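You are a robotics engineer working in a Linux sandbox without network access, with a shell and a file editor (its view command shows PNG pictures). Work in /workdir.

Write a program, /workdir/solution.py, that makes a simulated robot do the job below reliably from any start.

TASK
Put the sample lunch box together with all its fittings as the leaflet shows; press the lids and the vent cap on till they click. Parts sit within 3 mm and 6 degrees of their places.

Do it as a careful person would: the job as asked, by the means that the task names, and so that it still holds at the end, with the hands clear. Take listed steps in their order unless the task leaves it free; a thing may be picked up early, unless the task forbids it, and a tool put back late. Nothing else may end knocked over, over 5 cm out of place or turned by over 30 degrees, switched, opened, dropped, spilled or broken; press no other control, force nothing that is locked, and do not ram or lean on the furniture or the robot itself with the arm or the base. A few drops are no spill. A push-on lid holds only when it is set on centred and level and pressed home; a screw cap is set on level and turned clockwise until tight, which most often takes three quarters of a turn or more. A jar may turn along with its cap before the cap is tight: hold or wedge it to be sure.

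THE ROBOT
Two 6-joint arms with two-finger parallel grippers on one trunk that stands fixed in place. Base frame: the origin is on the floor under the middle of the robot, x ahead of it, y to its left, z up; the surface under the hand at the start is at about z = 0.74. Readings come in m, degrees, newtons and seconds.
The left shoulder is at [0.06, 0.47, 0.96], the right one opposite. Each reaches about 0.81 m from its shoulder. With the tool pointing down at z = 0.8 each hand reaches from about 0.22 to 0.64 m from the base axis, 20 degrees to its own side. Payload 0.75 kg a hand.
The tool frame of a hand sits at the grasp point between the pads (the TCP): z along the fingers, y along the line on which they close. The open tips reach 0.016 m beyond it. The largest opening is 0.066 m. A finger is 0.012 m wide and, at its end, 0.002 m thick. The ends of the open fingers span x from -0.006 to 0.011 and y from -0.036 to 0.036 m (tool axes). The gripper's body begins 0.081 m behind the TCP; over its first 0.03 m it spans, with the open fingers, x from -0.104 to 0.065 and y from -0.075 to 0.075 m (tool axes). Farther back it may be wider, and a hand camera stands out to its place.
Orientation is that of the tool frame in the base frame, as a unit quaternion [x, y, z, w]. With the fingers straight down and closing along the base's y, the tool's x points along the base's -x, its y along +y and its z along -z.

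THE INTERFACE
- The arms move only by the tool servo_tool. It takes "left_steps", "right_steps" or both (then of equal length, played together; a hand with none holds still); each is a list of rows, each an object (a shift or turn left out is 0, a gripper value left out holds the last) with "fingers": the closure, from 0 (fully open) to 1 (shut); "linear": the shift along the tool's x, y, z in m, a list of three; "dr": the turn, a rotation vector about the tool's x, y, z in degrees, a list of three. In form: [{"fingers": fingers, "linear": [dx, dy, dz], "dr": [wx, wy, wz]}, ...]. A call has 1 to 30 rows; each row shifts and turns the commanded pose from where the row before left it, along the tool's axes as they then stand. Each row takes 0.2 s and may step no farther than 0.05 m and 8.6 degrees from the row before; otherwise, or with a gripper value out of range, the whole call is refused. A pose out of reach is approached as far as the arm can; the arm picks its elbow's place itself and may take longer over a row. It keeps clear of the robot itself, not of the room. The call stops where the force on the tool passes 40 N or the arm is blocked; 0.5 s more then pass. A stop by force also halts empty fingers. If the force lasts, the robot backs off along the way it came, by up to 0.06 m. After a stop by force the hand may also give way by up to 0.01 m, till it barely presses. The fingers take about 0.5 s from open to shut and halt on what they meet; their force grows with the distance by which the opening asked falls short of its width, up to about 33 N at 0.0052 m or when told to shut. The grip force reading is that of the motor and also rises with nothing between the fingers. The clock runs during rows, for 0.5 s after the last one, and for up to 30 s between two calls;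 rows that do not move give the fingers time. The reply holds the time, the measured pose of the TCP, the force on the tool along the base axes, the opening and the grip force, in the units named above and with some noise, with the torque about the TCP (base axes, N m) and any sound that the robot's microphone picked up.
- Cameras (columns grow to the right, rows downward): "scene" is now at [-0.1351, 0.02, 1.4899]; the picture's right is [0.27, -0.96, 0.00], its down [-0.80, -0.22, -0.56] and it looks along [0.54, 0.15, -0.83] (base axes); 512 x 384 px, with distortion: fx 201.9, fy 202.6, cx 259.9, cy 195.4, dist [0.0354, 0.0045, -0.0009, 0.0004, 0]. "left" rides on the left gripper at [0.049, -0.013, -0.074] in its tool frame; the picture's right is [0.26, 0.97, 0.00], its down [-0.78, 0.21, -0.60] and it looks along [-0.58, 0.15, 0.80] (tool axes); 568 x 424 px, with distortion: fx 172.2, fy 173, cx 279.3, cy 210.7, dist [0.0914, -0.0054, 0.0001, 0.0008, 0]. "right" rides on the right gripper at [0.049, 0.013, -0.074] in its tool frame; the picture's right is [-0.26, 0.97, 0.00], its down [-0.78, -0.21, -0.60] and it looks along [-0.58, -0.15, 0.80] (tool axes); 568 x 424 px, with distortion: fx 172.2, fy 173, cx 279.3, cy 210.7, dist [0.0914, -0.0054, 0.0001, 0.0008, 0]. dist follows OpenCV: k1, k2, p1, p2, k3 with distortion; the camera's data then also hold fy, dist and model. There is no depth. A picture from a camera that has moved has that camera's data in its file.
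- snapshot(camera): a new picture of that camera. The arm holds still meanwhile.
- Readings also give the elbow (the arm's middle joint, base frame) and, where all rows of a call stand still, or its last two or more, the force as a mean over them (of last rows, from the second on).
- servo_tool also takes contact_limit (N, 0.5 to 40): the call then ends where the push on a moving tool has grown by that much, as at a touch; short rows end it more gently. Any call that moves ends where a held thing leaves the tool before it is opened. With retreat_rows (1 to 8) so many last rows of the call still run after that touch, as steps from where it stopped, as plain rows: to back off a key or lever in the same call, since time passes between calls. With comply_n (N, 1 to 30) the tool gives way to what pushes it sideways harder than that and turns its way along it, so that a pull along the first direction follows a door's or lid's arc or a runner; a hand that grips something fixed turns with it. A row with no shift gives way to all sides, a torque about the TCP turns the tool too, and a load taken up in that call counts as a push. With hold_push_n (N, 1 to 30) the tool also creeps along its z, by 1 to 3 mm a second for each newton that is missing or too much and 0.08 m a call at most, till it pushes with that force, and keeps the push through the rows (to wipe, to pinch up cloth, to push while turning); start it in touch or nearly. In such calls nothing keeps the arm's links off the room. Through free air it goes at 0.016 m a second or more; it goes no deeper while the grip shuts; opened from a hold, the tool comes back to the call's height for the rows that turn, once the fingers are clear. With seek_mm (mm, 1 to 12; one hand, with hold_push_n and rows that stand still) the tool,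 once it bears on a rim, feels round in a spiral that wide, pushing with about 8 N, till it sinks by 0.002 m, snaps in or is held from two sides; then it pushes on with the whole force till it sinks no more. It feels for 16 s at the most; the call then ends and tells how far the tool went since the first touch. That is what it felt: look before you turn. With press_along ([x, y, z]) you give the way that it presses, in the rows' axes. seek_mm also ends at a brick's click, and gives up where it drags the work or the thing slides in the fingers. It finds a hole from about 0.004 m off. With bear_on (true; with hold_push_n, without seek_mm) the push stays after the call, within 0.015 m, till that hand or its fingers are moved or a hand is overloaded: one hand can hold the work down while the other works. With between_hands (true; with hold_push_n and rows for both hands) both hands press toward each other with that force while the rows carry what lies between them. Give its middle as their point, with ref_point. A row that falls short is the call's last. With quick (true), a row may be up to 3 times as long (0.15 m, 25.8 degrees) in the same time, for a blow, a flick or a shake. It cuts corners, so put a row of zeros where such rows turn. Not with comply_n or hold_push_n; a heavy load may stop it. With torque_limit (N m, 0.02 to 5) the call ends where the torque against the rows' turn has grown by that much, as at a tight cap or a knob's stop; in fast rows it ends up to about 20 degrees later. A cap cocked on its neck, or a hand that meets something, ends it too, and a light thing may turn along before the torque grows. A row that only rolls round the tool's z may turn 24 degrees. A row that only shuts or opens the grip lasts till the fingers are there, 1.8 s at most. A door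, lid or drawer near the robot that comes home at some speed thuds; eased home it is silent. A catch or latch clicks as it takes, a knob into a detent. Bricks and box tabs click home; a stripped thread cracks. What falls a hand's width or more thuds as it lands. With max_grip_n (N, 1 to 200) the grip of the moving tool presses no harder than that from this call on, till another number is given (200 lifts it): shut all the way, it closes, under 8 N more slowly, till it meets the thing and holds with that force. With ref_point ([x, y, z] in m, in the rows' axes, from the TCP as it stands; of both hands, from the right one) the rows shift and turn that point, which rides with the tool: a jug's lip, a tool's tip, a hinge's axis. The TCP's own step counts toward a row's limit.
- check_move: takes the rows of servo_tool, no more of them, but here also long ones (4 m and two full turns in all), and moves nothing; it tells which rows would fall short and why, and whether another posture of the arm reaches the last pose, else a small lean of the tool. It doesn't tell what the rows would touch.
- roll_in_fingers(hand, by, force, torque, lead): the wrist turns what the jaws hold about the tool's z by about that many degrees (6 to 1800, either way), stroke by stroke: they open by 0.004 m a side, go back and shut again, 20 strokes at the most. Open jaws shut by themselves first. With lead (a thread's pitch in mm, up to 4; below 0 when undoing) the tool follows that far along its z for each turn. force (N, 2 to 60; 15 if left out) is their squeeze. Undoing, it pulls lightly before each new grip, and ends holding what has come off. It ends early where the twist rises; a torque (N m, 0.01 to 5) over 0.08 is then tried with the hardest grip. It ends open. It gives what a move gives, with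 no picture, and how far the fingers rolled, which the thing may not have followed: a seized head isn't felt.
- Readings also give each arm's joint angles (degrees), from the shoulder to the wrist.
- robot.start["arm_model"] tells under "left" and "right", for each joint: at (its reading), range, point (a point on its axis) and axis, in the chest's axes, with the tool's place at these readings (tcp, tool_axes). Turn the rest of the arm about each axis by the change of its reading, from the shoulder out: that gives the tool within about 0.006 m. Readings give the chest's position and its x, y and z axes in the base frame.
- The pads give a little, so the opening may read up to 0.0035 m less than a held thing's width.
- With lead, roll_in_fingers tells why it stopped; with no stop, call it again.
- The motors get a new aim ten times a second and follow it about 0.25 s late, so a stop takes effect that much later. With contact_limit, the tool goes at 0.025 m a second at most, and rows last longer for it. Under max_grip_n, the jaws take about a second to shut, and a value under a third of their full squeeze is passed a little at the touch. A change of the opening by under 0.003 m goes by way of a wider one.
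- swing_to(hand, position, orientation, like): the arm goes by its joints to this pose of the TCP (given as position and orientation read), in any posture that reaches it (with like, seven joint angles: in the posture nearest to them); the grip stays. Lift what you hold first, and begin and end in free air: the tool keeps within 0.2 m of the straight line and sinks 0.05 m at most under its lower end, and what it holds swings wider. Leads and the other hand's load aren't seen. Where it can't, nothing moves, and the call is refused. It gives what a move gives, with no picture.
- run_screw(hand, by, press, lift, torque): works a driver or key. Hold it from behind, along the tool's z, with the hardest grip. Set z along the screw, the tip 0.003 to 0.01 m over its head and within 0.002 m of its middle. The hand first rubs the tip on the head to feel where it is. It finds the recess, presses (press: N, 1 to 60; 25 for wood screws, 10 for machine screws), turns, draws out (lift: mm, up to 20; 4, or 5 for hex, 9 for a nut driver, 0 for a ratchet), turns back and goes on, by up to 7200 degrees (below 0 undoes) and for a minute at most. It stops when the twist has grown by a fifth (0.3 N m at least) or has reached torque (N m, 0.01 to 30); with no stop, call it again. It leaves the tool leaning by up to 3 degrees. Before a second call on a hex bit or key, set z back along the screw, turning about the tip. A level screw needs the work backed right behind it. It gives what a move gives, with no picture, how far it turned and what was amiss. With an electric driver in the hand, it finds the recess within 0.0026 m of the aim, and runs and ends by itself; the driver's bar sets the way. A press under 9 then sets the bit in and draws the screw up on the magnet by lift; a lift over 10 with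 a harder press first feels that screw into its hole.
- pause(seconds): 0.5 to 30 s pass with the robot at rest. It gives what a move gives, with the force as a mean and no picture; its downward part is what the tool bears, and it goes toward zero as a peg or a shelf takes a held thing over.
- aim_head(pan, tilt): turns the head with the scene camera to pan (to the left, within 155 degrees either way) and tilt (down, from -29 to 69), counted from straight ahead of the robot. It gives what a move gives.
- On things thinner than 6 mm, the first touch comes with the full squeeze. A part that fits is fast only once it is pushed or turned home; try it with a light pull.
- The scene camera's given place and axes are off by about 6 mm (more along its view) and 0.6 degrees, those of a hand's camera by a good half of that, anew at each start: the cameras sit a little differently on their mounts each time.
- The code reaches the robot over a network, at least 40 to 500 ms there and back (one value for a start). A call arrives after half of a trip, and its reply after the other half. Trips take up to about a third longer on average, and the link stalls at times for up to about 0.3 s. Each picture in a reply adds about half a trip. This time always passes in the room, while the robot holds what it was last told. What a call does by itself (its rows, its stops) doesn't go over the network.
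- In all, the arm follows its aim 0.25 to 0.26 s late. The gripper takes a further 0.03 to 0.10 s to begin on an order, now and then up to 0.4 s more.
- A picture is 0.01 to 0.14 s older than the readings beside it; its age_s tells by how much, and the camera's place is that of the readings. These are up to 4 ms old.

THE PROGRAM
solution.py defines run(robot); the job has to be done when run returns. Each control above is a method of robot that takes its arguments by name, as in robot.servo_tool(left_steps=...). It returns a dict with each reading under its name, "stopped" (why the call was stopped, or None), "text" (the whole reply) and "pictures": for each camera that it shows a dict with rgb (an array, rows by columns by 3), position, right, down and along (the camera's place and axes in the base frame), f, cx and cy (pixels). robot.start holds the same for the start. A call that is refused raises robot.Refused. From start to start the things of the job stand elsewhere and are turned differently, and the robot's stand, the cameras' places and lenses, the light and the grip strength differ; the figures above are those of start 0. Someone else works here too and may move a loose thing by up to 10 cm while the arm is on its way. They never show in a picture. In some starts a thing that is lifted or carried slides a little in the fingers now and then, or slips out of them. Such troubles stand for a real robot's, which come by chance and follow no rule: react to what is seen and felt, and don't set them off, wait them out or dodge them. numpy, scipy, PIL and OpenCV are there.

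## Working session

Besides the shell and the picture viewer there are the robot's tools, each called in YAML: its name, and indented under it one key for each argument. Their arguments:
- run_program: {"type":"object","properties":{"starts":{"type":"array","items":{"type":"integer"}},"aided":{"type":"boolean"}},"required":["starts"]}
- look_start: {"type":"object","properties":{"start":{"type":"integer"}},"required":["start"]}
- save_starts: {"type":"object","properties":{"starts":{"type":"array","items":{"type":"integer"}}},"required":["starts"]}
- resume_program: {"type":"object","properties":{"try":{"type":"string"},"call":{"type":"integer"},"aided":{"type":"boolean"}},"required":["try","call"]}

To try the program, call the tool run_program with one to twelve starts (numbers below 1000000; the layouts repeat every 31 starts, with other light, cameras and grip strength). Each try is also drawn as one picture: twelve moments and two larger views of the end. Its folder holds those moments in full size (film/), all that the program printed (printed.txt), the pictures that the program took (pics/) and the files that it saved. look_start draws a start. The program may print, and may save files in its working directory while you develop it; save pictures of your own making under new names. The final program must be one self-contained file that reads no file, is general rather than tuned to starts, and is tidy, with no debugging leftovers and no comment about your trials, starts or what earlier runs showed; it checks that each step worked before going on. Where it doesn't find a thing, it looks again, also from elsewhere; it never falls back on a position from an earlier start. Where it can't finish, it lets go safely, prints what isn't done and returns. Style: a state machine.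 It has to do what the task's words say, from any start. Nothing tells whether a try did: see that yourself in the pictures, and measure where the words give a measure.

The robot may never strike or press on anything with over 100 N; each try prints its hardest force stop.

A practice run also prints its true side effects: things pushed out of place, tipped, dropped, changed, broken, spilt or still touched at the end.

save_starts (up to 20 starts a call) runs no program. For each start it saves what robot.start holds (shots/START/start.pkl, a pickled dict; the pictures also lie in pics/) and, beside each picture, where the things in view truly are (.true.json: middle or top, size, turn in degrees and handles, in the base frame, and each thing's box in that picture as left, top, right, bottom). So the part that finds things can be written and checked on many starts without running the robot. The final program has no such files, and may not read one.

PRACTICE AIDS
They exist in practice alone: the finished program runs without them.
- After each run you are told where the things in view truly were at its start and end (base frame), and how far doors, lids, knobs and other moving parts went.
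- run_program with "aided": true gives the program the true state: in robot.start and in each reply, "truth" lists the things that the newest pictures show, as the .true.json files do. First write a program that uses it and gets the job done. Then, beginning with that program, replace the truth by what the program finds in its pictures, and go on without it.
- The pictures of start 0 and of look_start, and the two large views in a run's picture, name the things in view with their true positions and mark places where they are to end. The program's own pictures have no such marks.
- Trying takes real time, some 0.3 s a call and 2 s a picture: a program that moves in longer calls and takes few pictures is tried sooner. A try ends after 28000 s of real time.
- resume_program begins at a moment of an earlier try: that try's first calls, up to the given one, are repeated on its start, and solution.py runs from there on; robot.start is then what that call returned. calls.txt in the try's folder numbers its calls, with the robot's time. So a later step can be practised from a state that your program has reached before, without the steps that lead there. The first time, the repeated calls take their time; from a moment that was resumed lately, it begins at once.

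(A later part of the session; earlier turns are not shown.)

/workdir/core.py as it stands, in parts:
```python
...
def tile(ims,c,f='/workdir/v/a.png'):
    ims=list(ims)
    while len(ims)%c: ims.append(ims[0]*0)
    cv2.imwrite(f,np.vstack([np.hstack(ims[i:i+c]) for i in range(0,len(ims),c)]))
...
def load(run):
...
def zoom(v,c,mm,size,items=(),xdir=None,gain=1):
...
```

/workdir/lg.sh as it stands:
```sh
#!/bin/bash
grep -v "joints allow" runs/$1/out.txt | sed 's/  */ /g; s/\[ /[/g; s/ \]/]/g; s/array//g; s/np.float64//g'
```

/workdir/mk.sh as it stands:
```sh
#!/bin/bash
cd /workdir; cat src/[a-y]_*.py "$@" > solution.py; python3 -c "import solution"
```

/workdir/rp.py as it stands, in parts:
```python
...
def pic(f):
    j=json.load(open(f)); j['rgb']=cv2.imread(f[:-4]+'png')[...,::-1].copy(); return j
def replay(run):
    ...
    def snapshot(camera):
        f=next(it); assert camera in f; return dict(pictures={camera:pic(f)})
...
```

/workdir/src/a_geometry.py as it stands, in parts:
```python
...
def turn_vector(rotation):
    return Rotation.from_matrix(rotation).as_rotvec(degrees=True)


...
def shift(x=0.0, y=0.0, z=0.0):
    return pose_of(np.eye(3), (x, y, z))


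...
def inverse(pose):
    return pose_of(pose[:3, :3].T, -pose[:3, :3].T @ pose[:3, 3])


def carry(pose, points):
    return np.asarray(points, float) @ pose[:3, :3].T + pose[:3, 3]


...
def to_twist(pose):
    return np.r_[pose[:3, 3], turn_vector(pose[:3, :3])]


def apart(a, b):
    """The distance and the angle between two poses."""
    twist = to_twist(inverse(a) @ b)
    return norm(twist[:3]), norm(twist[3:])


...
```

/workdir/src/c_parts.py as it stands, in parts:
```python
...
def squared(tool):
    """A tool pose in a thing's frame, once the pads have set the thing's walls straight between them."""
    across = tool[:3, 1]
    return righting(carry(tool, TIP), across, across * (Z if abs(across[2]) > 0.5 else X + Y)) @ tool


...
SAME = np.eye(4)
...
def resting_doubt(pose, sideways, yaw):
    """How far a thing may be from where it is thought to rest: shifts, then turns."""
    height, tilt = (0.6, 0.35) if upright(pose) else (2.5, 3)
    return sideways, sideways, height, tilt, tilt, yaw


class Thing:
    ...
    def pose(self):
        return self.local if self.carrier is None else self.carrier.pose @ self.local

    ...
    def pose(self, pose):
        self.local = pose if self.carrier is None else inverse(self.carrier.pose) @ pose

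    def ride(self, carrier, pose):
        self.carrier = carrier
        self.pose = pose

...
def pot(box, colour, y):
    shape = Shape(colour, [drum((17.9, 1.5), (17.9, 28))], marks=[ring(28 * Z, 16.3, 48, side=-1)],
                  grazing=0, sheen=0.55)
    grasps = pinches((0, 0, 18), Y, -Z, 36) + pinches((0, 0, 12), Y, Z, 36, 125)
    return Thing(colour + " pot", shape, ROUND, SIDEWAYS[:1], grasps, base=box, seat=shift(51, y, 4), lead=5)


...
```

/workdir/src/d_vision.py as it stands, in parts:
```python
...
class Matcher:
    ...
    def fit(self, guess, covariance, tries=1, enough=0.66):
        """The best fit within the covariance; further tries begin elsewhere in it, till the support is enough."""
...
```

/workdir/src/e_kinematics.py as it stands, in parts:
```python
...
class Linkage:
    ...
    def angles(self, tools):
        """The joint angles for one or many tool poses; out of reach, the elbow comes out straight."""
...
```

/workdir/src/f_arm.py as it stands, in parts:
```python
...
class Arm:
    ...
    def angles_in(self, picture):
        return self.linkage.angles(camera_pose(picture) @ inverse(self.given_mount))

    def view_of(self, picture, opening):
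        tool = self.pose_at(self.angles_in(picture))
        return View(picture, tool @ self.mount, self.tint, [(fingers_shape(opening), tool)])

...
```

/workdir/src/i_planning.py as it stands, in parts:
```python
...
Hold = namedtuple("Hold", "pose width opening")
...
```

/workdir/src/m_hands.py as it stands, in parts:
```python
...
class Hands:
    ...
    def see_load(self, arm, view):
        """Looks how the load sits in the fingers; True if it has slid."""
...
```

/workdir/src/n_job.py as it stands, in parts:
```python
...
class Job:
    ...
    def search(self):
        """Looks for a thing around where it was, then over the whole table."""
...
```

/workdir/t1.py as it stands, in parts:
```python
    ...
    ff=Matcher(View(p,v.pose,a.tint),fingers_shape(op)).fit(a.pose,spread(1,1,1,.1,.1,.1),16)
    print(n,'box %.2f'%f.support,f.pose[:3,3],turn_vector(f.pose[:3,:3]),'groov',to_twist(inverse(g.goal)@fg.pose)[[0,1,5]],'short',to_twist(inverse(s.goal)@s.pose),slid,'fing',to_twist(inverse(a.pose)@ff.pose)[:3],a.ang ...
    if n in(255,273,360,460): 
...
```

View /workdir/v/a.png

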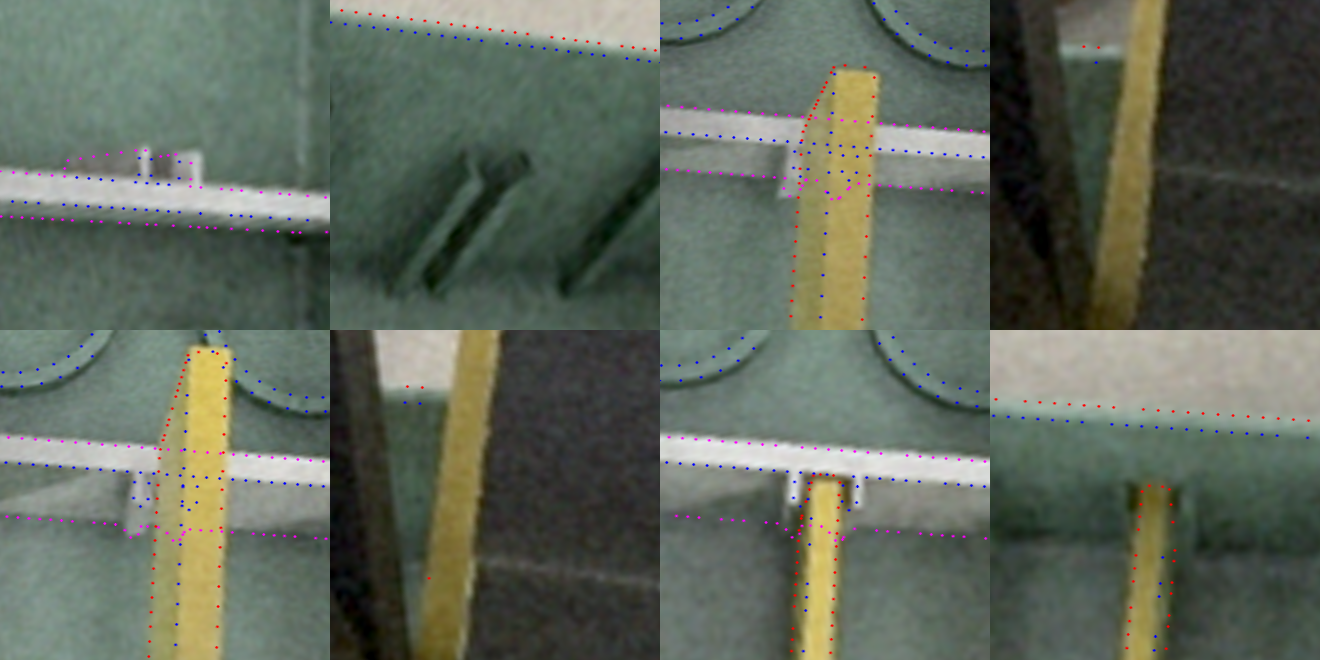

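```bash
cd /workdir && for n in "short divider" "grooved divider" "orange pot lid" "purple pot lid" "box lid" "vent cap"; do echo -n "$n: "; grep -h "RESULT $n" runs/0{3,4}*/out.txt | awk '{for(i=1;i<NF;i++) if($i=="tries") print $(i+1)}' | sort -n | uniq -c | awk '{printf "%s:%s ",$2,$1}'; echo; done; grep "RESULT short" runs/0{3,4}*/out.txt | grep -v "tries [12] " | cut -c1-80; ./lg.sh 049_start221 | awk '/PLAN short/,/RESULT short/' | sed -n '/BRING/,$p' | cut -c1-150
```

```text
short divider: 1:22 2:1 3:1 4:1 5:1 7:1 
grooved divider: 1:27 
orange pot lid: 1:29 2:4 4:1 5:1 
purple pot lid: 1:24 2:5 3:1 4:2 5:1 8:1 
box lid: 1:33 2:1 4:1 6:1 
vent cap: 1:35 
runs/032_start97/out.txt:587 RESULT short divider True tries 3 [-42.2   1.1  21.
runs/034_start137/out.txt:446 RESULT short divider True tries 7 [-44.   0.  21.]
runs/040_start169/out.txt:440 RESULT short divider True tries 5 [-42.    0.3  21
runs/044_start191/out.txt:401 RESULT short divider True tries 4 [-43.   0.  21.]
571 BRING
578 fit#58 short divider tight 0.85 76 d [-0.1 0.8 -1. 2.9 0.2 -0.1] err [-1.8 3.4 -0.3] tilt 0
578 fit#58 short divider loose 0.86 77 d [-0.2 1.1 -1.6 2.8 0.2 -0.] err [-1.9 3.7 -0.9] tilt 0
578 fit#58 box 0.80 241 d [0.4 -0.1 0.8 -0. -0.1 -0.] err [-1.4 3.8 1.4] tilt 0
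583 line dz -23 miss [-0.6 -0.3 -2.4] w 3.0
583 LOWER
584 line dz 1 miss [-0.3 0.7 0.3] w 3.0
584 fit#59 short divider tight 0.83 76 d [-0. 0.7 -0.2 0.6 0.3 0.] err [-2.4 3.5 0.4] tilt 2
584 fit#59 short divider loose 0.84 77 d [-0. 0.7 -0.2 0.9 0.2 0.] err [-2.4 3.6 0.4] tilt 2
584 fit#59 box 0.83 222 d [-0.2 0.6 0.4 0.1 -0. 0.] err [-1.5 3.5 1.] tilt 0
589 line dz -9 miss [-0.4 0.4 -0.5] w 3.0
590 line dz -8 miss [0.6 -0. 1.8] w 3.0
592 line dz -16 miss [0.2 0.5 -0.8] w 3.0
593 line dz -15 miss [1.3 -0.4 1.3] w 3.0
594 line dz 0 miss [-0.1 0.6 -0.3] w 3.0
596 line dz -0 miss [-0.1 0.6 0.] w 3.0
597 line dz -0 miss [-0.1 0.5 0.1] w 3.0
597 RELEASE
599 grip 14.00 -> 14.10 0.10
600 line dz 70 miss [0.1 0.5 -0.9] w 14.1
600 CHECK
602 grip 66.00 -> 65.90 0.20
602 fit#60 box 0.80 318 d [-0.6 1.2 0.4 0. 0. 0.2] err [-2.2 3.7 1.] tilt 0
602 fit#60 short divider 0.59 128 d [-1.3 -0.2 0. 0. 0.2 0.1] err [-3.4 3. 0.9] tilt 0
602 RESULT short divider True tries 1 [-43.1 -0. 21.] 179.00 0 [4. 39.]
```

```bash
cd /workdir && cat > t2.py <<'E'
import glob,re,numpy as np
np.set_printoptions(precision=1,suppress=True,linewidth=170)
R=[]
for f in sorted(glob.glob('runs/0[34]*/out.txt')):
    part=None; cur=None
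    for l in open(f):
        m=re.search(r'PLAN (.*)',l)
        if m: part=m[1].strip()
        m=re.match(r'\d+ ([A-Z_]+)',l)
        if m:
            if cur is not None and part=='short divider' and len(cur)>2: R.append((f[5:17],m[1],cur))
            cur=[] if m[1]=='LOWER' else None
        m=re.search(r'line dz \S+ miss \[(.*)\]',l)
        if m and cur is not None: cur.append(np.array(m[1].split(),float))
print(len(R))
ok=[r for r in R if r[1]=='RELEASE']; bad=[r for r in R if r[1]!='RELEASE']
for k in range(5): print('ok',k,np.mean([r[2][k] for r in ok],0),np.std([r[2][k] for r in ok],0),np.percentile([r[2][k][2] for r in ok],[75,90,97,100]))
print('ok x at lead+2',np.sort([r[2][1][0] for r in ok]))
print('ok z at 28',np.sort([r[2][2][2] for r in ok]))
for r in bad: print(r[0],*r[2][1:])
E
python3 t2.py | sed 's/  */ /g; s/\[ /[/g; s/ \]/]/g'; cat src/e_kinematics.py | sed -n '60,120p'
```

```text
65
ok 0 [0.3 -0. 0.1] [0.7 0.5 1.] [0.6 1.3 2.2 2.4]
ok 1 [0.4 -0.1 0.4] [0.9 0.9 1.5] [1.1 2.3 3.5 4.1]
ok 2 [-0.1 0.2 -0.4] [0.8 0.7 1.6] [0.8 2. 2.4 2.5]
ok 3 [0.1 0. -0.5] [0.8 0.7 1.6] [0.3 1.6 2.3 2.3]
ok 4 [0.4 -0.4 1.6] [0.7 0.6 0.8] [1.6 2.3 3.9 4.5]
ok x at lead+2 [-1.4 -1.3 -1. -0.7 -0.4 -0.4 -0.2 -0.2 0.1 0.1 0.2 0.2 0.2 0.3 0.4 0.7 0.7 0.8 0.8 1.1 1.1 1.1 1.2 1.3 1.5 1.7 2.1]
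ok z at 28 [-3.4 -2.7 -2.4 -2.2 -2.2 -1.7 -1.3 -1.1 -1. -1. -1. -0.9 -0.8 -0.7 -0.7 -0.5 -0.5 -0.3 0.1 0.6 1. 1. 1.7 1.8 2.3 2.4 2.5]
032_start97/ [2. -0.1 2.1] [1.3 -1.6 6.2]
032_start97/ [0.8 -0.2 1.1] [1.4 -1.3 6.]
034_start137 [-0.1 0.4 -1.7] [1.9 -1.6 5.3]
034_start137 [-1. 0.9 -0.7] [1. -0.9 5.]
034_start137 [1.2 -0.1 2.3] [2.5 -1.8 4.5]
034_start137 [1.2 -0.5 1.4] [1.3 -1.5 4.6]
034_start137 [0. 0.1 -1.7] [2.7 -2.3 5.2]
034_start137 [0.5 -0.2 0.5] [1.9 -2.4 5.6]
034_start145 [0.5 0. 0.4] [1.4 -0.7 3.5]
034_start145 [0.5 0.1 -0.] [1.6 -1.2 5.]
034_start145 [-0.5 -0. -0.3] [-0.5 1.1 2.] [2.3 -2.4 11.8]
034_start145 [-0.1 0.8 -0.] [0.9 -0.5 0.8] [2.5 -1.6 9.5]
034_start145 [0.3 1. -1.6] [0.4 0.4 0.2] [1.6 0.3 5.2]
034_start145 [1.6 0.4 0.3] [-0.2 0.8 -0.9] [1.2 -1.5 5.1]
034_start145 [0.6 0.9 -0.] [-0.7 -0.4 -0.2] [0.2 -0.4 5.6]
034_start145 [0.7 0.5 0.] [-1. 0.8 -3.9] [0.2 -0.8 4.6]
034_start145 [0.7 -0.7 0.4] [-0.4 -0.8 0.6] [0.5 -1.4 6.7]
034_start145 [0.9 0.9 0.8] [-0.9 1.2 -0.9] [1.2 -1.3 4.7]
034_start145 [1.1 -0.2 0.1] [-0.5 0.6 -1.2] [0.5 0.2 4.9]
040_start169 [0.7 0.2 -0.2] [1.4 -0.5 4.]
040_start169 [-0.3 1.9 -2.] [2.1 -1.1 4.1]
040_start169 [-0.3 1.9 -1.5] [1.8 -0.9 3.8]
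040_start169 [-0.5 1.5 -1.2] [1.7 -0.5 5.7]
040_start176 [-0.7 0.6 -0.6] [0.5 -0.1 3.1] [2.5 -1.4 7.1]
040_start176 [0.6 -0.1 -0.9] [-0.7 0.1 -1.6] [0.8 -0.2 3.9]
040_start176 [-0.9 0.1 -0.2] [-0.2 -0.4 -1.] [0.9 -1.3 5.]
040_start176 [0.5 0.4 -0.3] [-1.5 1.3 -2.] [0.5 -0.6 4.]
040_start176 [-0.5 -0. -2.3] [-0.2 0.2 -2.2] [0.8 -0.7 4.8]
040_start176 [-0.2 -0.3 0.6] [-0.4 0.4 -1.9] [0.6 -0.7 -0.2] [2.6 -2.3 15.]
040_start176 [0. -0.6 -0.2] [0. -0.3 -0.1] [0.9 -1.1 4.4]
040_start176 [-1.1 1.4 -1.3] [-0.2 0. -1.9] [0.4 -0.7 5.4]
040_start176 [-1.3 0.1 -0.4] [-0.8 -0.2 -0.] [0. -1. 5.2]
040_start176 [-0.9 -0.7 -0.3] [-0.3 -0. -0.6] [-0.3 -0.3 4.2]
040_start176 [-1.5 0.5 -0.8] [0.3 -0.8 0.2] [0.9 -1.4 4.5]
040_start180 [0.3 1.4 0.1] [1.9 -1.1 3.8]
044_start191 [0.1 0.5 -1.] [1.7 -1. 3.6]
044_start191 [0.6 -0.8 1.1] [2. -0. 4.6]
044_start191 [0.4 0.1 1.5] [1.2 -0.6 3.5]
        """How far the nearest joint limit is."""
        return np.minimum(angles - self.LOW, self.HIGH - angles).min(-1)

    def lags(self, angles):
        """Where friction and weight leave each joint, from its command, as it falls and as it rises."""
        tool, axes, points = self.frames(angles)
        outward = np.cross(axes[1], Z)
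        shoulder, elbow = ((tool[:3, 3] + points[3]) / 2 - points[1:3]) @ outward / 1000
        return np.array([[0.31, 3.87 * shoulder, 3.5 * elbow, 0.22, 0.3, 0.3],
                         [-0.31, 0.88 * shoulder, 2.9 * elbow - 0.85, -0.22, -0.1, -0.3]])
```

```bash
cd /workdir && for r in 034_start145 040_start176; do echo $r; ./lg.sh $r | grep "RESULT grooved"; ./lg.sh $r | awk '/PLAN short/,/RESULT short/' | sed -n '/BRING/,$p' | grep -v "loose\|line\|LOWER" | sed 's/short divider/sd/' | cut -c1-110 | awk 'NR<=13 || /RECOVER|RESULT|BRING/'; done; python3 - <<'E'
from core import *
L=load('040_start176'); e=[e for e in L if e['tag']=='lower'][3]; print(e['truth']['short divider'],e['truth']['sample lunch box'])
E
```

```text
034_start145
313 RESULT grooved divider True tries 1 [5. 0. 21.] 90.00 0 [4. 39.]
334 BRING
343 fit#40 sd tight 0.62 71 d [-0.1 0.8 -0. 0.9 0.3 0.2] err [0.9 -2. -0.5] tilt 1
343 fit#40 box 0.95 182 d [-0.5 -0.7 -0.1 0.1 -0. 0.1] err [0. -1.5 0.5] tilt 0
347 fit#41 sd tight 0.61 70 d [0.1 1.3 -0. 1.2 -0.4 0.2] err [0.7 -1.2 -0.5] tilt 1
347 fit#41 box 0.87 180 d [-0.1 0.2 -0.1 0. -0. 0.] err [-0. -1.3 0.5] tilt 0
351 fit#42 sd tight 0.63 68 d [0.1 -0.4 0.2 -1.2 -0.4 0.2] err [1.4 -2.1 0.2] tilt 4
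351 fit#42 box 0.86 179 d [-0.1 0.3 0.1 -0. -0. 0.1] err [-0.1 -1. 0.7] tilt 0
356 fit#43 sd tight 0.61 70 d [0.3 1.4 -0.6 2.9 -1.2 -0.2] err [1.5 0.1 -0.6] tilt 1
356 fit#43 box 0.86 177 d [0.1 -0.1 -0.1 -0. -0. -0.] err [-0. -1.2 0.5] tilt 0
363 fit#44 sd tight 0.58 70 d [0.2 0.9 -0.4 0.1 -0.8 0.] err [0.9 0.3 -1.1] tilt 9
363 fit#44 box 0.84 232 d [0.7 -2.8 -0.2 0.4 -0. 0.6] err [-0.3 -2. 0.4] tilt 0
370 fit#45 sd tight 0.64 69 d [0.2 0.7 -0.9 -0.6 -0.9 0.3] err [1. 0.5 -1.9] tilt 12
370 fit#45 box 0.87 177 d [0.8 -1.5 -0.1 -0. -0. -0.] err [0.4 -1.5 0.5] tilt 0
414 RECOVER !! the sd doesn't go into its place
458 BRING
482 RESULT sd True tries 1 [-42. 0.5 21.] 0.00 0 [4. 39.]
040_start176
352 RESULT grooved divider True tries 1 [5. 0. 21.] 90.00 0 [4. 39.]
375 BRING
385 fit#40 sd tight 0.72 70 d [0.1 -1.5 0. -1. -0.4 0.2] err [3.3 -2.3 -0.2] tilt 1
385 fit#40 box 0.95 176 d [-0.3 0.6 0.1 -0. -0. 0.1] err [1.6 -1.6 0.7] tilt 0
388 fit#41 sd tight 0.65 68 d [0.1 -0.1 -0.8 3.7 -0.6 0.4] err [2.5 -0.2 -0.7] tilt 1
388 fit#41 box 0.87 164 d [-0.1 0.1 -0.2 -0. -0. -0.1] err [1.5 -1.5 0.4] tilt 0
396 fit#42 sd tight 0.61 73 d [-0.2 -2.9 -2.7 -5.1 -0.6 0.6] err [3.1 0.1 -0.6] tilt 20
396 fit#42 box 0.72 213 d [1.9 -2.5 -0.1 -0.1 -0. 0.2] err [2.5 -2. 0.5] tilt 0
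404 fit#43 sd tight 0.58 67 d [-0.1 -2.5 -0.6 -2.3 0. 0.2] err [3.1 -0.9 -2.6] tilt 20
404 fit#43 box 0.89 167 d [0.7 -2. -0. -0.1 -0. -0.1] err [2.2 -2. 0.6] tilt 0
411 fit#44 sd tight 0.63 68 d [-0.1 -1.9 -1.1 -0.9 0. 0.3] err [2.8 0.3 -2.6] tilt 17
411 fit#44 box 0.87 168 d [1.4 3.1 0.1 -0. -0. -0.7] err [1.6 -1.9 0.7] tilt 0
418 fit#45 sd tight 0.60 68 d [-0.2 -2.5 -0.9 -2.8 0.1 0.2] err [2.7 -0.2 -2.8] tilt 20
418 fit#45 box 0.88 168 d [1.5 1.9 -0.1 -0. -0. -0.4] err [1.1 -2. 0.5] tilt 0
467 RECOVER !! the sd doesn't go into its place
517 BRING
544 RESULT sd True tries 1 [-43. 0.5 21.] 1.00 0 [4. 39.]
{'name': 'short divider', 'centre': [0.432, 0.094, 0.807], 'size': [0.097, 0.004, 0.035], 'yaw': 90.0, 'tilt': 20, 'foot_top_z': [0.774, 0.84]} {'name': 'sample lunch box', 'centre': [0.433, 0.054, 0.771], 'size': [0.19, 0.126, 0.062], 'yaw': -90.0, 'tilt': 0, 'foot_top_z': [0.74, 0.802]}
```

```bash
cd /workdir && awk '$2>810 && $2<835' runs/050_start252/calls.txt; cat > solution.py <<'E'
import numpy as np
from scipy.spatial.transform import Rotation
np.set_printoptions(precision=1,suppress=True)
def run(robot):
    def show(r,tag):
        s=robot.snapshot(camera='left'); T={t['name']:t for t in s.get('truth',[])}
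        print(tag,1000*np.array(r['left_position']),r['left_force'],r['left_joint angles'],*[(T[n]['centre'],T[n]['yaw'],T[n]['tilt']) for n in('short divider','sample lunch box','grooved divider') if n in T])
    r=robot.start; show(r,'start'); R=Rotation.from_quat(r['left_orientation']).as_matrix()
    for d in((0,0,-3),(0,0,-3),(0,0,-3)):
        r=robot.servo_tool(left_steps=[{'linear':(R.T@d/2000).tolist()}]*2+[{}]); show(r,d)
E
```

```text
317 811.0 s servo_tool
318 812.3 s servo_tool
319 812.5 s snapshot
320 817.9 s servo_tool
321 819.6 s servo_tool
322 821.3 s servo_tool
323 822.8 s servo_tool
324 823.0 s snapshot
325 828.6 s servo_tool
326 830.3 s servo_tool
327 832.2 s servo_tool
328 833.7 s servo_tool
329 833.9 s snapshot
```

resume_program:
  try: "050_start252"
  call: 322
  aided: true

```text
start 252: the program ran to its end; ended at 826 s after 7 calls; force stops 0; side effects: lunch short is still touched; lunch short does not stay where it was left; picture: runs/052_start252/film.png
truly, at the start (base frame, m): sample lunch box middle [0.521, 0.064, 0.771], turned -95.0 degrees; grooved divider middle [0.368, 0.283, 0.748], turned -89.0 degrees; short divider middle [0.434, 0.252, 0.762], turned -61.0 degrees; orange sauce pot middle [0.418, -0.079, 0.754], turned -70.0 degrees; purple sauce pot middle [0.348, -0.076, 0.754], turned -2.0 degrees; cutlery rest middle [0.637, 0.321, 0.744], turned -64.0 degrees; thick spoon middle [0.363, 0.071, 0.746], turned -81.0 degrees; thick fork middle [0.417, 0.038, 0.746], turned -93.0 degrees; orange pot lid middle [0.598, -0.124, 0.746], turned -133.0 degrees; purple pot lid middle [0.419, -0.193, 0.746], turned 80.0 degrees; lunch box lid middle [0.67, 0.06, 0.757], turned -90.0 degrees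; vent cap middle [0.485, -0.086, 0.748], turned 18.0 degrees; divider holder middle [0.453, 0.263, 0.748], turned -61.0 degrees; two numeral middle [0.435, -0.267, 0.78], turned -90.0 degrees; seven numeral middle [0.435, -0.323, 0.78], turned -90.0 degrees; yuan sign middle [0.515, -0.267, 0.78], turned -90.0 degrees
truly, at the end (base frame, m): sample lunch box middle [0.543, 0.051, 0.771], turned -94.0 degrees; grooved divider middle [0.543, 0.045, 0.761], turned -4.0 degrees; short divider middle [0.547, 0.094, 0.774], turned 86.0 degrees; orange sauce pot middle [0.418, -0.079, 0.754], turned -70.0 degrees; purple sauce pot middle [0.348, -0.076, 0.754], turned -2.0 degrees; cutlery rest middle [0.637, 0.321, 0.744], turned -64.0 degrees; thick spoon middle [0.363, 0.071, 0.746], turned -81.0 degrees; thick fork middle [0.417, 0.038, 0.746], turned -93.0 degrees; orange pot lid middle [0.598, -0.124, 0.746], turned -133.0 degrees; purple pot lid middle [0.419, -0.193, 0.746], turned 80.0 degrees; lunch box lid middle [0.676, 0.059, 0.757], turned -93.0 degrees; vent cap middle [0.485, -0.086, 0.748], turned 18.0 degrees; divider holder middle [0.453, 0.264, 0.748], turned -61.0 degrees; numeral rail middle [0.4, -0.51, 0.758], turned -90.0 degrees; lunch box leaflet middle [0.859, 0.093, 0.873], turned -89.0 degrees; seven numeral middle [0.435, -0.323, 0.78], turned -90.0 degrees
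start [545.4  97.8 803.5] [-11.1, 6.7, 5.5] [31.2, 55.4, 0.0, 53.0, 22.6, 60.5, 108.3] ([0.546, 0.094, 0.782], 86.0, 3) ([0.543, 0.051, 0.771], -94.0, 0) ([0.542, 0.045, 0.761], -4.0, 0)
(0, 0, -3) [545.1  97.8 799.3] [-9.6, 5.6, 4.7] [31.2, 55.9, 0.0, 52.9, 22.6, 60.4, 108.3] ([0.546, 0.094, 0.778], 86.0, 3) ([0.543, 0.051, 0.771], -94.0, 0) ([0.542, 0.045, 0.761], -4.0, 0)
(0, 0, -3) [545.6  97.6 797.8] [1.9, -0.9, 4.7] [31.2, 56.0, 0.0, 52.9, 22.6, 60.0, 108.2] ([0.546, 0.094, 0.777], 86.0, 3) ([0.543, 0.051, 0.771], -94.0, 0) ([0.543, 0.045, 0.761], -4.0, 0)
(0, 0, -3) [545.7  97.7 794.7] [-1.3, 0.3, 5.0] [31.2, 56.3, 0.0, 52.9, 22.7, 59.7, 108.1] ([0.547, 0.094, 0.774], 86.0, 3) ([0.543, 0.051, 0.771], -94.0, 0) ([0.543, 0.045, 0.761], -4.0, 0)
```

save_starts:
  starts: [229,227]

```text
shots/229: start.pkl, pics/000_scene.true.json, pics/000_right.true.json, pics/000_left.true.json
shots/227: start.pkl, pics/000_scene.true.json, pics/000_right.true.json, pics/000_left.true.json
```

```bash
cd /workdir && ./mk.sh; grep -n "lead=" src/c_parts.py | cut -c1-170; cat > pl.py <<'E'
import glob,json,sys
r=sys.argv[1]; T=[l.split() for l in open(f'runs/{r}/calls.txt')]; S=[(int(t[0]),float(t[1])) for t in T if t[3]=='snapshot']
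F=sorted(glob.glob(f'runs/{r}/pics/*t.json'),key=lambda f:int(f.split('/')[-1].split('_')[0]))
F=[f for f in F if not f.split('/')[-1].startswith('000')]; o=[]
for f,(c,t) in zip(F,S):
    if int(sys.argv[2])<=t<=int(sys.argv[3]): j=json.load(open(f)); o.append('%s c%d %s'%(f.split('/')[-1][:5],c,','.join(str(int(1000*x)) for x in j['position'])))
print(' | '.join(o))
E
python3 pl.py 050_start229 600 1030
```

```text
94:                 lead=0.0, entries=(SAME,), snaps=False, slides=False, bulk=None, plate=False):
205:                 seat=shift(8, 0, 4) @ spin(Z, 90), lead=35, entries=(spin(Z, 21), spin(Z, -21)), plate=True)
214:                 base=box, seat=shift(-42.6, 0, 4), lead=35, entries=(shift(4),), plate=True)
221:    return Thing(colour + " pot", shape, ROUND, SIDEWAYS[:1], grasps, base=box, seat=shift(51, y, 4), lead=5)
228:                 seat=shift(z=20), lead=8, snaps=True)
239:                 base=box, seat=shift(z=39), lead=23, bulk=Shape("white", solids(11)))
253:                 touches=[(-60, 0, 13), (0, 0, 13)], base=rest, seat=shift(-0.25, y, 4), lead=5, slides=True)
261:                 base=box, seat=shift(z=55), lead=7, snaps=True)
268:                 seat=shift(z=26), lead=9, snaps=True)
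329_r c291 389,-12,864 | 335_r c297 299,-102,896 | 343_r c304 286,44,942 | 346_r c307 278,-142,941 | 349_r c310 237,-85,846 | 352_r c313 286,43,840 | 356_r c317 329,-53,885 | 360_r c320 267,-34,888 | 362_r c322 267,-34,838 | 368_r c328 284,-34,888 | 371_r c331 385,-20,916 | 374_r c334 389,-22,867 | 378_r c338 389,-21,872 | 383_r c342 388,-22,869 | 387_r c346 388,-22,868 | 391_r c350 388,-23,867 | 395_r c354 388,-24,868 | 399_r c358 389,-22,869 | 404_r c362 389,-21,873 | 408_r c366 388,-22,865 | 412_r c370 388,-20,866 | 416_r c374 389,-19,870 | 423_r c380 308,-104,899 | 430_r c387 285,44,942 | 433_r c390 280,-142,942 | 436_r c393 238,-84,845 | 439_r c396 287,45,839 | 442_r c399 326,-53,882 | 446_r c402 266,-31,889 | 448_r c404 266,-33,840 | 454_r c410 282,-32,891 | 457_r c413 389,-8,913 | 460_r c416 390,-7,862 | 469_r c425 391,-5,919 | 472_r c428 312,-124,915 | 475_r c430 313,-123,864 | 481_r c436 331,-123,914 | 484_r c439 503,-56,939 | 487_r c442 503,-53,888 | 496_r c451 503,-53,942 | 503_l c457 531,315,911 | 505_l c459 532,315,860 | 511_l c465 531,314,910 | 515_l c469 494,4,954 | 518_l c472 493,4,922 | 528_l c481 492,5,959 | 531_l c484 325,52,917 | 533_l c486 326,52,864 | 539_l c492 357,54,917 | 542_l c495 477,18,961 | 545_l c498 479,16,908
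```

```bash
cd /workdir && python3 pl.py 050_start229 440 600; cat > t3.py <<'E'
from rp import *
j,P=replay('050_start229'); a=j.arms[1]; b=j.bench; print(a.offsets,to_twist(inverse(a.given_mount)@a.mount),a.flange[:3,3],b.box.pose[:3,3])
for g in b.parts[:4]: g.ride(b.box,g.goal); g.fitted=True
s=b.parts[4]; pot=b.parts[2]; ims=[]
N=[n for n in P if 270<n<330 or 370<n<417 or n in(457,460,469)]
for n in N:
    p=pic(P[n])
    if 'right' not in P[n] or p['position'][0]<.36: continue
    a.angles=a.angles_in(p); op=66 if n==469 else 39.5; v=a.view_of(p,op)
    f=b.fit(v,b.box,(4,4,.6,.3,.3,2)); b.box.pose=f.pose
    if p['position'][2]>.9 and n!=469:
        s.carrier=a; a.load=s; s.local=inverse(a.pose)@shift(z=70)@s.goal
        gr=min(((t@x.pose) for x in s.grasps for t in s.turns),key=lambda x:apart(inverse(x),s.local)[1]); s.local=inverse(squared(gr)); a.hold=Hold(squared(gr),41,50); print('grasp',gr[:3,3],gr[:3,2])
    if n==469: s.ride(pot,s.goal); a.load=None
    a.opening=op; slid=a.load is not None and j.hands.see_load(a,v)
    fg=b.fit(v,pot,resting_doubt(SAME,1.5,1.5))
    print(n,'box %.2f'%f.support,f.pose[:3,3],turn_vector(f.pose[:3,:3])[2:],'pot %.2f'%fg.support,fg.count,(fg.pose-pot.goal)[:3,3],'lid',(s.pose-s.goal)[:3,3],57*s.pose[:2,2],slid,a.angles.round())
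    if n in(371,374,383,395,412,457,460,469): ims+=[zoom(v,carry(pot.pose,np.array([0,0,33.])),75,(330,330),[(b.box.shape,b.box.pose),(pot.shape,pot.pose),(s.shape,s.pose)],gain=1.3)]
tile(ims,4)
E
python3 t3.py | sed 's/  */ /g; s/\[ /[/g; s/ \]/]/g'
```

```text
239_r c207 474,-61,932 | 244_r c211 325,-195,924 | 246_r c213 325,-197,874 | 252_r c219 326,-196,924 | 256_r c223 502,-68,932 | 260_r c226 503,-68,877 | 268_r c234 502,-68,938 | 271_r c237 568,-236,889 | 273_r c239 565,-234,835 | 280_r c245 568,-232,888 | 283_r c248 380,-17,907 | 286_r c251 387,-19,863 | 290_r c255 386,-19,867 | 295_r c259 386,-18,864 | 299_r c263 387,-17,866 | 303_r c267 387,-17,867 | 307_r c271 387,-18,864 | 312_r c275 387,-17,862 | 316_r c279 387,-16,865 | 320_r c283 388,-14,864 | 324_r c287 388,-14,866
[-0.6 -0.4 -0.1 3. -1.1 -3.9] [1.3 0.9 -0. -0.3 -0.1 0.1] [0.2 -0.1 0.2] [472.2 5.2 740.]
271 box 0.00 [472.2 5.2 740.] [-93.1] pot 0.00 0 [0. 0. 0.] lid [195.3 -182.2 -23.8] [0.1 -0.] False [24. 55. 46. -4. 65. 7.]
273 box 0.00 [472.2 5.2 740.] [-93.1] pot 0.00 0 [0. 0. 0.] lid [195.3 -182.2 -23.8] [0.1 -0.] False [24. 59. 49. -4. 58. 8.]
280 box 0.00 [472.2 5.2 740.] [-93.1] pot 0.00 0 [0. 0. 0.] lid [195.3 -182.2 -23.8] [0.1 -0.] False [24. 56. 45. -4. 65. 7.]
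grasp [-0. -0.2 20.4] [0. 0.3 -1.]
283 box 0.76 [472.2 3.3 739.5] [-92.5] pot 0.81 78 [0.1 0.9 -0.2] lid [-0.6 2.1 66.7] [-5.2 1.3] True [53. 47. 58. -16. 71. 73.]
286 box 0.68 [472.1 3.6 740.1] [-92.5] pot 0.50 9 [0.4 -1.5 0.1] lid [1.1 0.9 17.3] [-0.1 0.6] False [51. 53. 56. -12. 69. 70.]
290 box 0.68 [472.4 5.5 739.9] [-92.6] pot 0.00 0 [-0. 0. 0.] lid [-0.9 -0.1 20.9] [0.1 -0.3] False [51. 52. 57. -11. 68. 70.]
295 box 0.72 [473. 6.4 739.9] [-92.6] pot 0.00 0 [-0. 0. 0.] lid [-1.5 1. 17.7] [0.4 -0.8] False [51. 52. 57. -11. 68. 70.]
299 box 0.73 [473. 6.6 739.9] [-92.6] pot 0.33 30 [-0.7 -1.1 0.] lid [1. 2.2 20.] [-0.4 -1.1] False [51. 52. 57. -11. 67. 70.]
303 box 0.71 [473.2 7.2 739.9] [-92.7] pot 0.43 23 [-0.3 0.5 -0.] lid [-0.1 1.3 20.9] [0. -1.] False [51. 52. 57. -11. 68. 70.]
307 box 0.70 [473.3 7.3 739.8] [-92.6] pot 0.47 16 [-0.1 0.6 -0.] lid [-0.1 -0.5 18.5] [-0.8 -0.3] False [51. 52. 57. -12. 68. 71.]
312 box 0.70 [473.8 7.6 740.] [-92.7] pot 0.00 0 [-0. 0. 0.] lid [-1.1 -0.7 16.1] [-0.4 0.2] False [52. 53. 56. -12. 69. 71.]
316 box 0.71 [474.9 9.5 739.9] [-92.8] pot 0.00 0 [-0. 0. 0.] lid [-1.8 -0.5 19.1] [-0.5 -0.1] False [52. 53. 55. -11. 69. 70.]
320 box 0.71 [474.9 9.7 740.] [-92.8] pot 0.44 17 [-1. -0.9 -0.] lid [0.3 2.1 18.8] [-0.8 -0.7] False [52. 53. 55. -11. 68. 71.]
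324 box 0.71 [475.4 10.9 739.9] [-92.8] pot 0.00 0 [-0. 0. 0.] lid [-1. 0.3 20.1] [-0.5 -0.8] False [52. 53. 55. -11. 69. 71.]
329 box 0.72 [475.6 11. 740.] [-92.8] pot 0.00 0 [0. 0. 0.] lid [-0.5 1.3 17.8] [-0.2 -0.1] False [52. 54. 53. -11. 70. 70.]
grasp [0. 0.9 20.1] [0. 0.2 -1.]
371 box 0.81 [475.9 10.5 739.5] [-92.8] pot 0.81 80 [0.4 0.5 -0.2] lid [2.9 3.4 70.7] [-4.9 0.1] True [52. 50. 52. -11. 74. 60.]
374 box 0.73 [475.4 11.1 740.1] [-92.8] pot 0.39 11 [-0. 0.2 -0.] lid [0.8 -0.1 16.7] [-0. 0.4] False [50. 55. 51. -7. 72. 58.]
378 box 0.77 [475.5 10.7 740.1] [-92.8] pot 0.71 18 [-0.3 0.3 -0.] lid [0.3 1.8 20.7] [0.6 0.] False [50. 55. 50. -7. 73. 58.]
383 box 0.76 [475.5 11. 740.] [-92.8] pot 0.00 0 [-0. 0. 0.] lid [-0.1 0.9 18.2] [0.2 -0.3] False [50. 55. 52. -7. 72. 57.]
387 box 0.77 [475.2 11.1 739.9] [-92.8] pot 0.00 0 [-0. 0. 0.] lid [-0.3 0.9 17.] [0.4 -0.4] False [50. 55. 52. -7. 72. 57.]
391 box 0.77 [475.1 10.8 740.1] [-92.9] pot 0.00 0 [-0. 0. 0.] lid [-1.1 0.1 15.3] [0.9 0.3] False [50. 55. 51. -6. 73. 57.]
395 box 0.77 [475. 10.7 740.] [-92.9] pot 0.00 0 [-0. 0. 0.] lid [-1.2 -0.3 17.5] [0.1 -0.2] False [50. 55. 52. -6. 72. 57.]
399 box 0.74 [475.4 11.4 739.9] [-93.] pot 0.61 19 [-0.6 -0.9 -0.] lid [0.9 1.3 18.6] [-0.1 -0.8] False [50. 55. 52. -6. 71. 58.]
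404 box 0.76 [475.6 11.7 740.1] [-93.] pot 0.42 27 [-0.8 -1.2 0.] lid [0.1 2.3 21.6] [0.2 -1.] False [50. 55. 51. -6. 72. 57.]
408 box 0.77 [475.5 12. 740.] [-93.] pot 0.00 0 [-0. 0. 0.] lid [-1. -0.5 14.7] [-0.2 0.3] False [50. 55. 51. -7. 73. 58.]
412 box 0.73 [476.4 13.5 739.9] [-93.] pot 0.00 0 [-0. 0. 0.] lid [-2.4 -0.9 15.3] [0.3 0.7] False [50. 56. 49. -7. 74. 58.]
416 box 0.75 [477.2 14.6 740.] [-93.1] pot 0.00 0 [-0. 0. 0.] lid [-2.1 -0.6 19.4] [-0.1 0.1] False [50. 56. 50. -7. 73. 58.]
grasp [0.1 0.8 20.1] [0. 0.2 -1.]
457 box 0.78 [477.4 14.6 739.6] [-92.9] pot 0.82 75 [0.3 0.7 -0.2] lid [-1.1 -0.2 70.3] [0.1 0.1] False [52. 51. 49. -12. 77. 71.]
460 box 0.69 [477.6 15.2 739.9] [-93.1] pot 0.00 0 [-0. 0. 0.] lid [-0.4 0.7 18.6] [0.6 0.2] False [52. 56. 51. -12. 71. 71.]
469 box 0.82 [477.7 13.3 739.3] [-92.7] pot 0.00 0 [-0. 0. 0.] lid [0. 0. 0.] [-0. 0.2] False [52. 52. 48. -12. 77. 70.]
```

View /workdir/v/a.png

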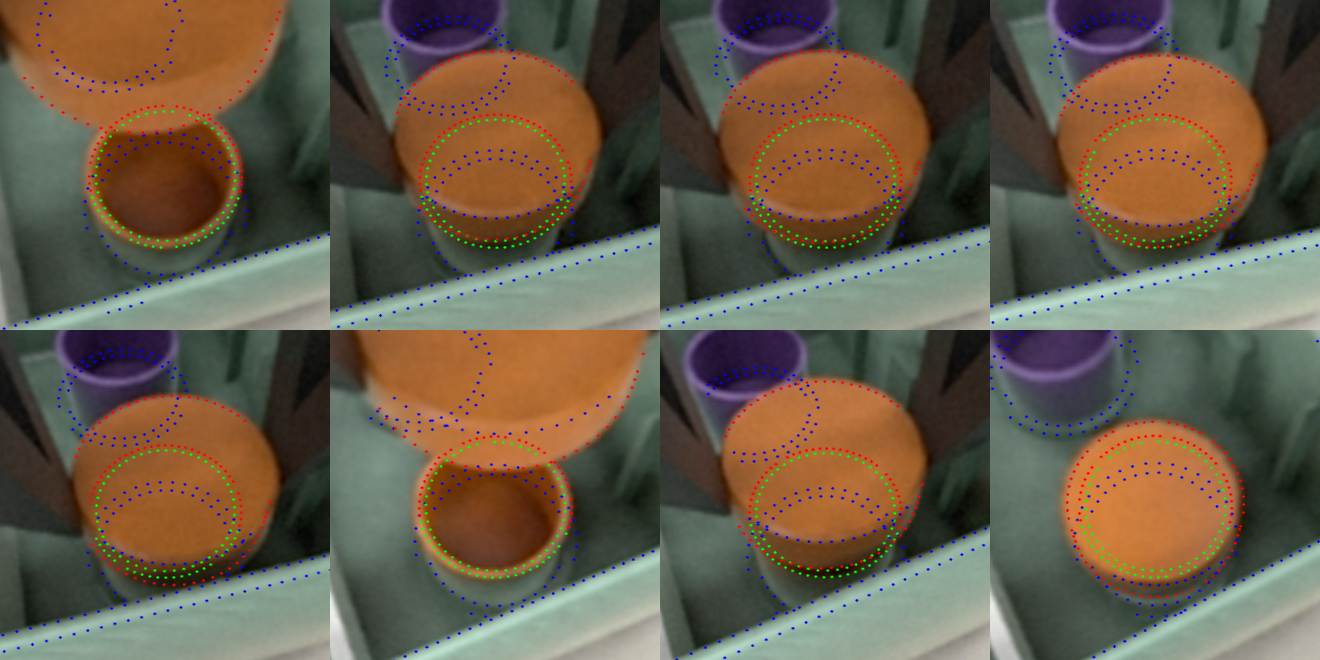

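```bash
cd /workdir && cat > solution.py <<'E'
import numpy as np
from scipy.spatial.transform import Rotation
np.set_printoptions(precision=1,suppress=True)
def run(robot):
    def show(r,tag):
        s=robot.snapshot(camera='right'); T={t['name']:t for t in s.get('truth',[])}
        print(tag,1000*np.array(r['right_position']),r['right_force'],r['right_grip_width'],'snap' in r['text'],*[(T[n]['centre'],T[n]['tilt'],T[n]['foot_top_z']) for n in('orange pot lid','orange sauce pot','sample lunch box') if n in T])
    r=robot.start; show(r,'start'); R=Rotation.from_quat(r['right_orientation']).as_matrix()
    for d in((0,0,-3),(0,0,-3),(0,0,-4),(0,0,-6)):
        r=robot.servo_tool(right_steps=[{'linear':(R.T@d/2000).tolist()}]*2+[{}]); show(r,d)
E
```

```text
(no output)
```

resume_program:
  try: "050_start229"
  call: 336
  aided: true

```text
start 229: the program ran to its end; ended at 706 s after 9 calls; force stops 0; side effects: lunch cap orange is still touched; picture: runs/054_start229/film.png
truly, at the start (base frame, m): sample lunch box middle [0.469, 0.001, 0.771], turned -93.0 degrees; grooved divider middle [0.555, 0.143, 0.744], turned 5.0 degrees; short divider middle [0.345, 0.214, 0.762], turned -75.0 degrees; orange sauce pot middle [0.541, -0.146, 0.754], turned 89.0 degrees; purple sauce pot middle [0.339, -0.211, 0.754], turned -165.0 degrees; cutlery rest middle [0.537, 0.292, 0.744], turned 58.0 degrees; thick spoon middle [0.306, 0.05, 0.746], turned -97.0 degrees; thick fork middle [0.363, 0.005, 0.746], turned -90.0 degrees; orange pot lid middle [0.63, -0.229, 0.746], turned 109.0 degrees; purple pot lid middle [0.321, -0.116, 0.746], turned -131.0 degrees; lunch box lid middle [0.62, 0.01, 0.757], turned -90.0 degrees; vent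 cap middle [0.465, -0.161, 0.748], turned -44.0 degrees; two numeral middle [0.385, -0.317, 0.78], turned -90.0 degrees; yuan sign middle [0.465, -0.317, 0.78], turned -90.0 degrees; seven numeral middle [0.385, -0.373, 0.78], turned -90.0 degrees; divider holder middle [0.367, 0.219, 0.748], turned -75.0 degrees
truly, at the end (base frame, m): sample lunch box middle [0.473, 0.009, 0.771], turned -93.0 degrees; grooved divider middle [0.473, 0.003, 0.761], turned -3.0 degrees; short divider middle [0.475, 0.051, 0.761], turned 88.0 degrees; orange sauce pot middle [0.442, -0.041, 0.758], turned -82.0 degrees; purple sauce pot middle [0.499, -0.044, 0.758], turned -8.0 degrees; cutlery rest middle [0.537, 0.292, 0.744], turned 58.0 degrees; thick spoon middle [0.306, 0.05, 0.746], turned -97.0 degrees; thick fork middle [0.363, 0.005, 0.746], turned -90.0 degrees; orange pot lid middle [0.445, -0.036, 0.777], turned 150.0 degrees; purple pot lid middle [0.321, -0.116, 0.746], turned -131.0 degrees; lunch box lid middle [0.62, 0.01, 0.757], turned -90.0 degrees; vent cap middle [0.465, -0.161, 0.748], turned -44.0 degrees; divider holder middle [0.368, 0.22, 0.748], turned -75.0 degrees; yuan sign middle [0.465, -0.317, 0.78], turned -90.0 degrees; two numeral middle [0.385, -0.317, 0.78], turned -90.0 degrees; numeral holder middle [0.465, -0.345, 0.748], turned -90.0 degrees
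start [446.7 -42.4 789.4] [-8.7, -11.1, 6.5] 0.0398 False ([0.441, -0.04, 0.778], 4, [0.771, 0.786]) ([0.441, -0.042, 0.758], 3, [0.743, 0.773]) ([0.472, 0.007, 0.771], 0, [0.74, 0.802])
(0, 0, -3) [447.2 -42.  789.3] [-3.1, -5.4, 10.1] 0.0398 False ([0.442, -0.039, 0.778], 4, [0.771, 0.786]) ([0.441, -0.042, 0.759], 4, [0.743, 0.774]) ([0.472, 0.007, 0.771], 0, [0.74, 0.802])
(0, 0, -3) [447.6 -41.6 789. ] [-4.8, -5.5, 12.0] 0.0398 False ([0.442, -0.039, 0.778], 4, [0.77, 0.786]) ([0.441, -0.042, 0.758], 4, [0.743, 0.774]) ([0.472, 0.007, 0.771], 0, [0.74, 0.802])
(0, 0, -4) [448.5 -41.  788.4] [-8.9, -10.5, 14.9] 0.0398 False ([0.443, -0.038, 0.778], 3, [0.77, 0.785]) ([0.442, -0.042, 0.758], 3, [0.743, 0.773]) ([0.472, 0.008, 0.771], 0, [0.74, 0.802])
(0, 0, -6) [450.1 -39.2 788.3] [-2.1, -3.7, 17.4] 0.0398 False ([0.445, -0.036, 0.777], 3, [0.771, 0.784]) ([0.442, -0.041, 0.758], 2, [0.743, 0.773]) ([0.473, 0.008, 0.771], 0, [0.74, 0.802])
```

```bash
cd /workdir && sed -i 's/for d in((0,0,-3),(0,0,-3),(0,0,-4),(0,0,-6))/for d in((0,0,10),(0,0,6),(0,0,6),(0,0,10))/' solution.py
```

```text
(no output)
```

resume_program:
  try: "050_start229"
  call: 336
  aided: true

```text
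start 229: the program ran to its end; ended at 706 s after 9 calls; force stops 0; side effects: lunch cap orange is still touched; picture: runs/055_start229/film.png
truly, at the start (base frame, m): sample lunch box middle [0.469, 0.001, 0.771], turned -93.0 degrees; grooved divider middle [0.555, 0.143, 0.744], turned 5.0 degrees; short divider middle [0.345, 0.214, 0.762], turned -75.0 degrees; orange sauce pot middle [0.541, -0.146, 0.754], turned 89.0 degrees; purple sauce pot middle [0.339, -0.211, 0.754], turned -165.0 degrees; cutlery rest middle [0.537, 0.292, 0.744], turned 58.0 degrees; thick spoon middle [0.306, 0.05, 0.746], turned -97.0 degrees; thick fork middle [0.363, 0.005, 0.746], turned -90.0 degrees; orange pot lid middle [0.63, -0.229, 0.746], turned 109.0 degrees; purple pot lid middle [0.321, -0.116, 0.746], turned -131.0 degrees; lunch box lid middle [0.62, 0.01, 0.757], turned -90.0 degrees; vent cap middle [0.465, -0.161, 0.748], turned -44.0 degrees; two numeral middle [0.385, -0.317, 0.78], turned -90.0 degrees; yuan sign middle [0.465, -0.317, 0.78], turned -90.0 degrees; seven numeral middle [0.385, -0.373, 0.78], turned -90.0 degrees; divider holder middle [0.367, 0.219, 0.748], turned -75.0 degrees
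truly, at the end (base frame, m): sample lunch box middle [0.47, 0.006, 0.771], turned -93.0 degrees; grooved divider middle [0.47, 0.0, 0.761], turned -3.0 degrees; short divider middle [0.472, 0.049, 0.761], turned 87.0 degrees; orange sauce pot middle [0.436, -0.045, 0.76], turned -90.0 degrees; purple sauce pot middle [0.496, -0.047, 0.758], turned -8.0 degrees; cutlery rest middle [0.537, 0.292, 0.744], turned 58.0 degrees; thick spoon middle [0.306, 0.05, 0.746], turned -97.0 degrees; thick fork middle [0.363, 0.005, 0.746], turned -90.0 degrees; orange pot lid middle [0.434, -0.047, 0.783], turned 150.0 degrees; purple pot lid middle [0.321, -0.116, 0.746], turned -131.0 degrees; lunch box lid middle [0.62, 0.01, 0.757], turned -90.0 degrees; vent cap middle [0.465, -0.161, 0.748], turned -44.0 degrees; yuan sign middle [0.465, -0.317, 0.78], turned -90.0 degrees; two numeral middle [0.385, -0.317, 0.78], turned -90.0 degrees; divider holder middle [0.368, 0.22, 0.748], turned -75.0 degrees; four numeral middle [0.545, -0.317, 0.78], turned -90.0 degrees
start [446.7 -42.4 789.4] [-8.7, -11.1, 6.5] 0.0398 False ([0.441, -0.04, 0.778], 4, [0.771, 0.786]) ([0.441, -0.042, 0.758], 3, [0.743, 0.773]) ([0.472, 0.007, 0.771], 0, [0.74, 0.802])
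(0, 0, 10) [444.9 -43.8 789.4] [1.0, -0.8, 0.4] 0.0398 False ([0.44, -0.041, 0.779], 4, [0.771, 0.786]) ([0.44, -0.043, 0.758], 2, [0.743, 0.773]) ([0.472, 0.007, 0.771], 0, [0.74, 0.802])
(0, 0, 6) [442.9 -45.8 790.1] [-4.1, -4.6, -1.6] 0.0398 False ([0.437, -0.043, 0.779], 5, [0.771, 0.787]) ([0.438, -0.044, 0.758], 0, [0.744, 0.772]) ([0.47, 0.006, 0.771], 0, [0.74, 0.802])
(0, 0, 6) [441.4 -47.6 790.2] [0.3, 0.6, -3.9] 0.0398 False ([0.436, -0.045, 0.779], 5, [0.771, 0.788]) ([0.437, -0.044, 0.759], 4, [0.744, 0.774]) ([0.47, 0.006, 0.771], 0, [0.74, 0.802])
(0, 0, 10) [440.  -49.  793.9] [1.0, 0.3, -6.6] 0.0398 False ([0.434, -0.047, 0.783], 6, [0.774, 0.792]) ([0.436, -0.045, 0.76], 9, [0.743, 0.778]) ([0.47, 0.006, 0.771], 0, [0.74, 0.802])
```

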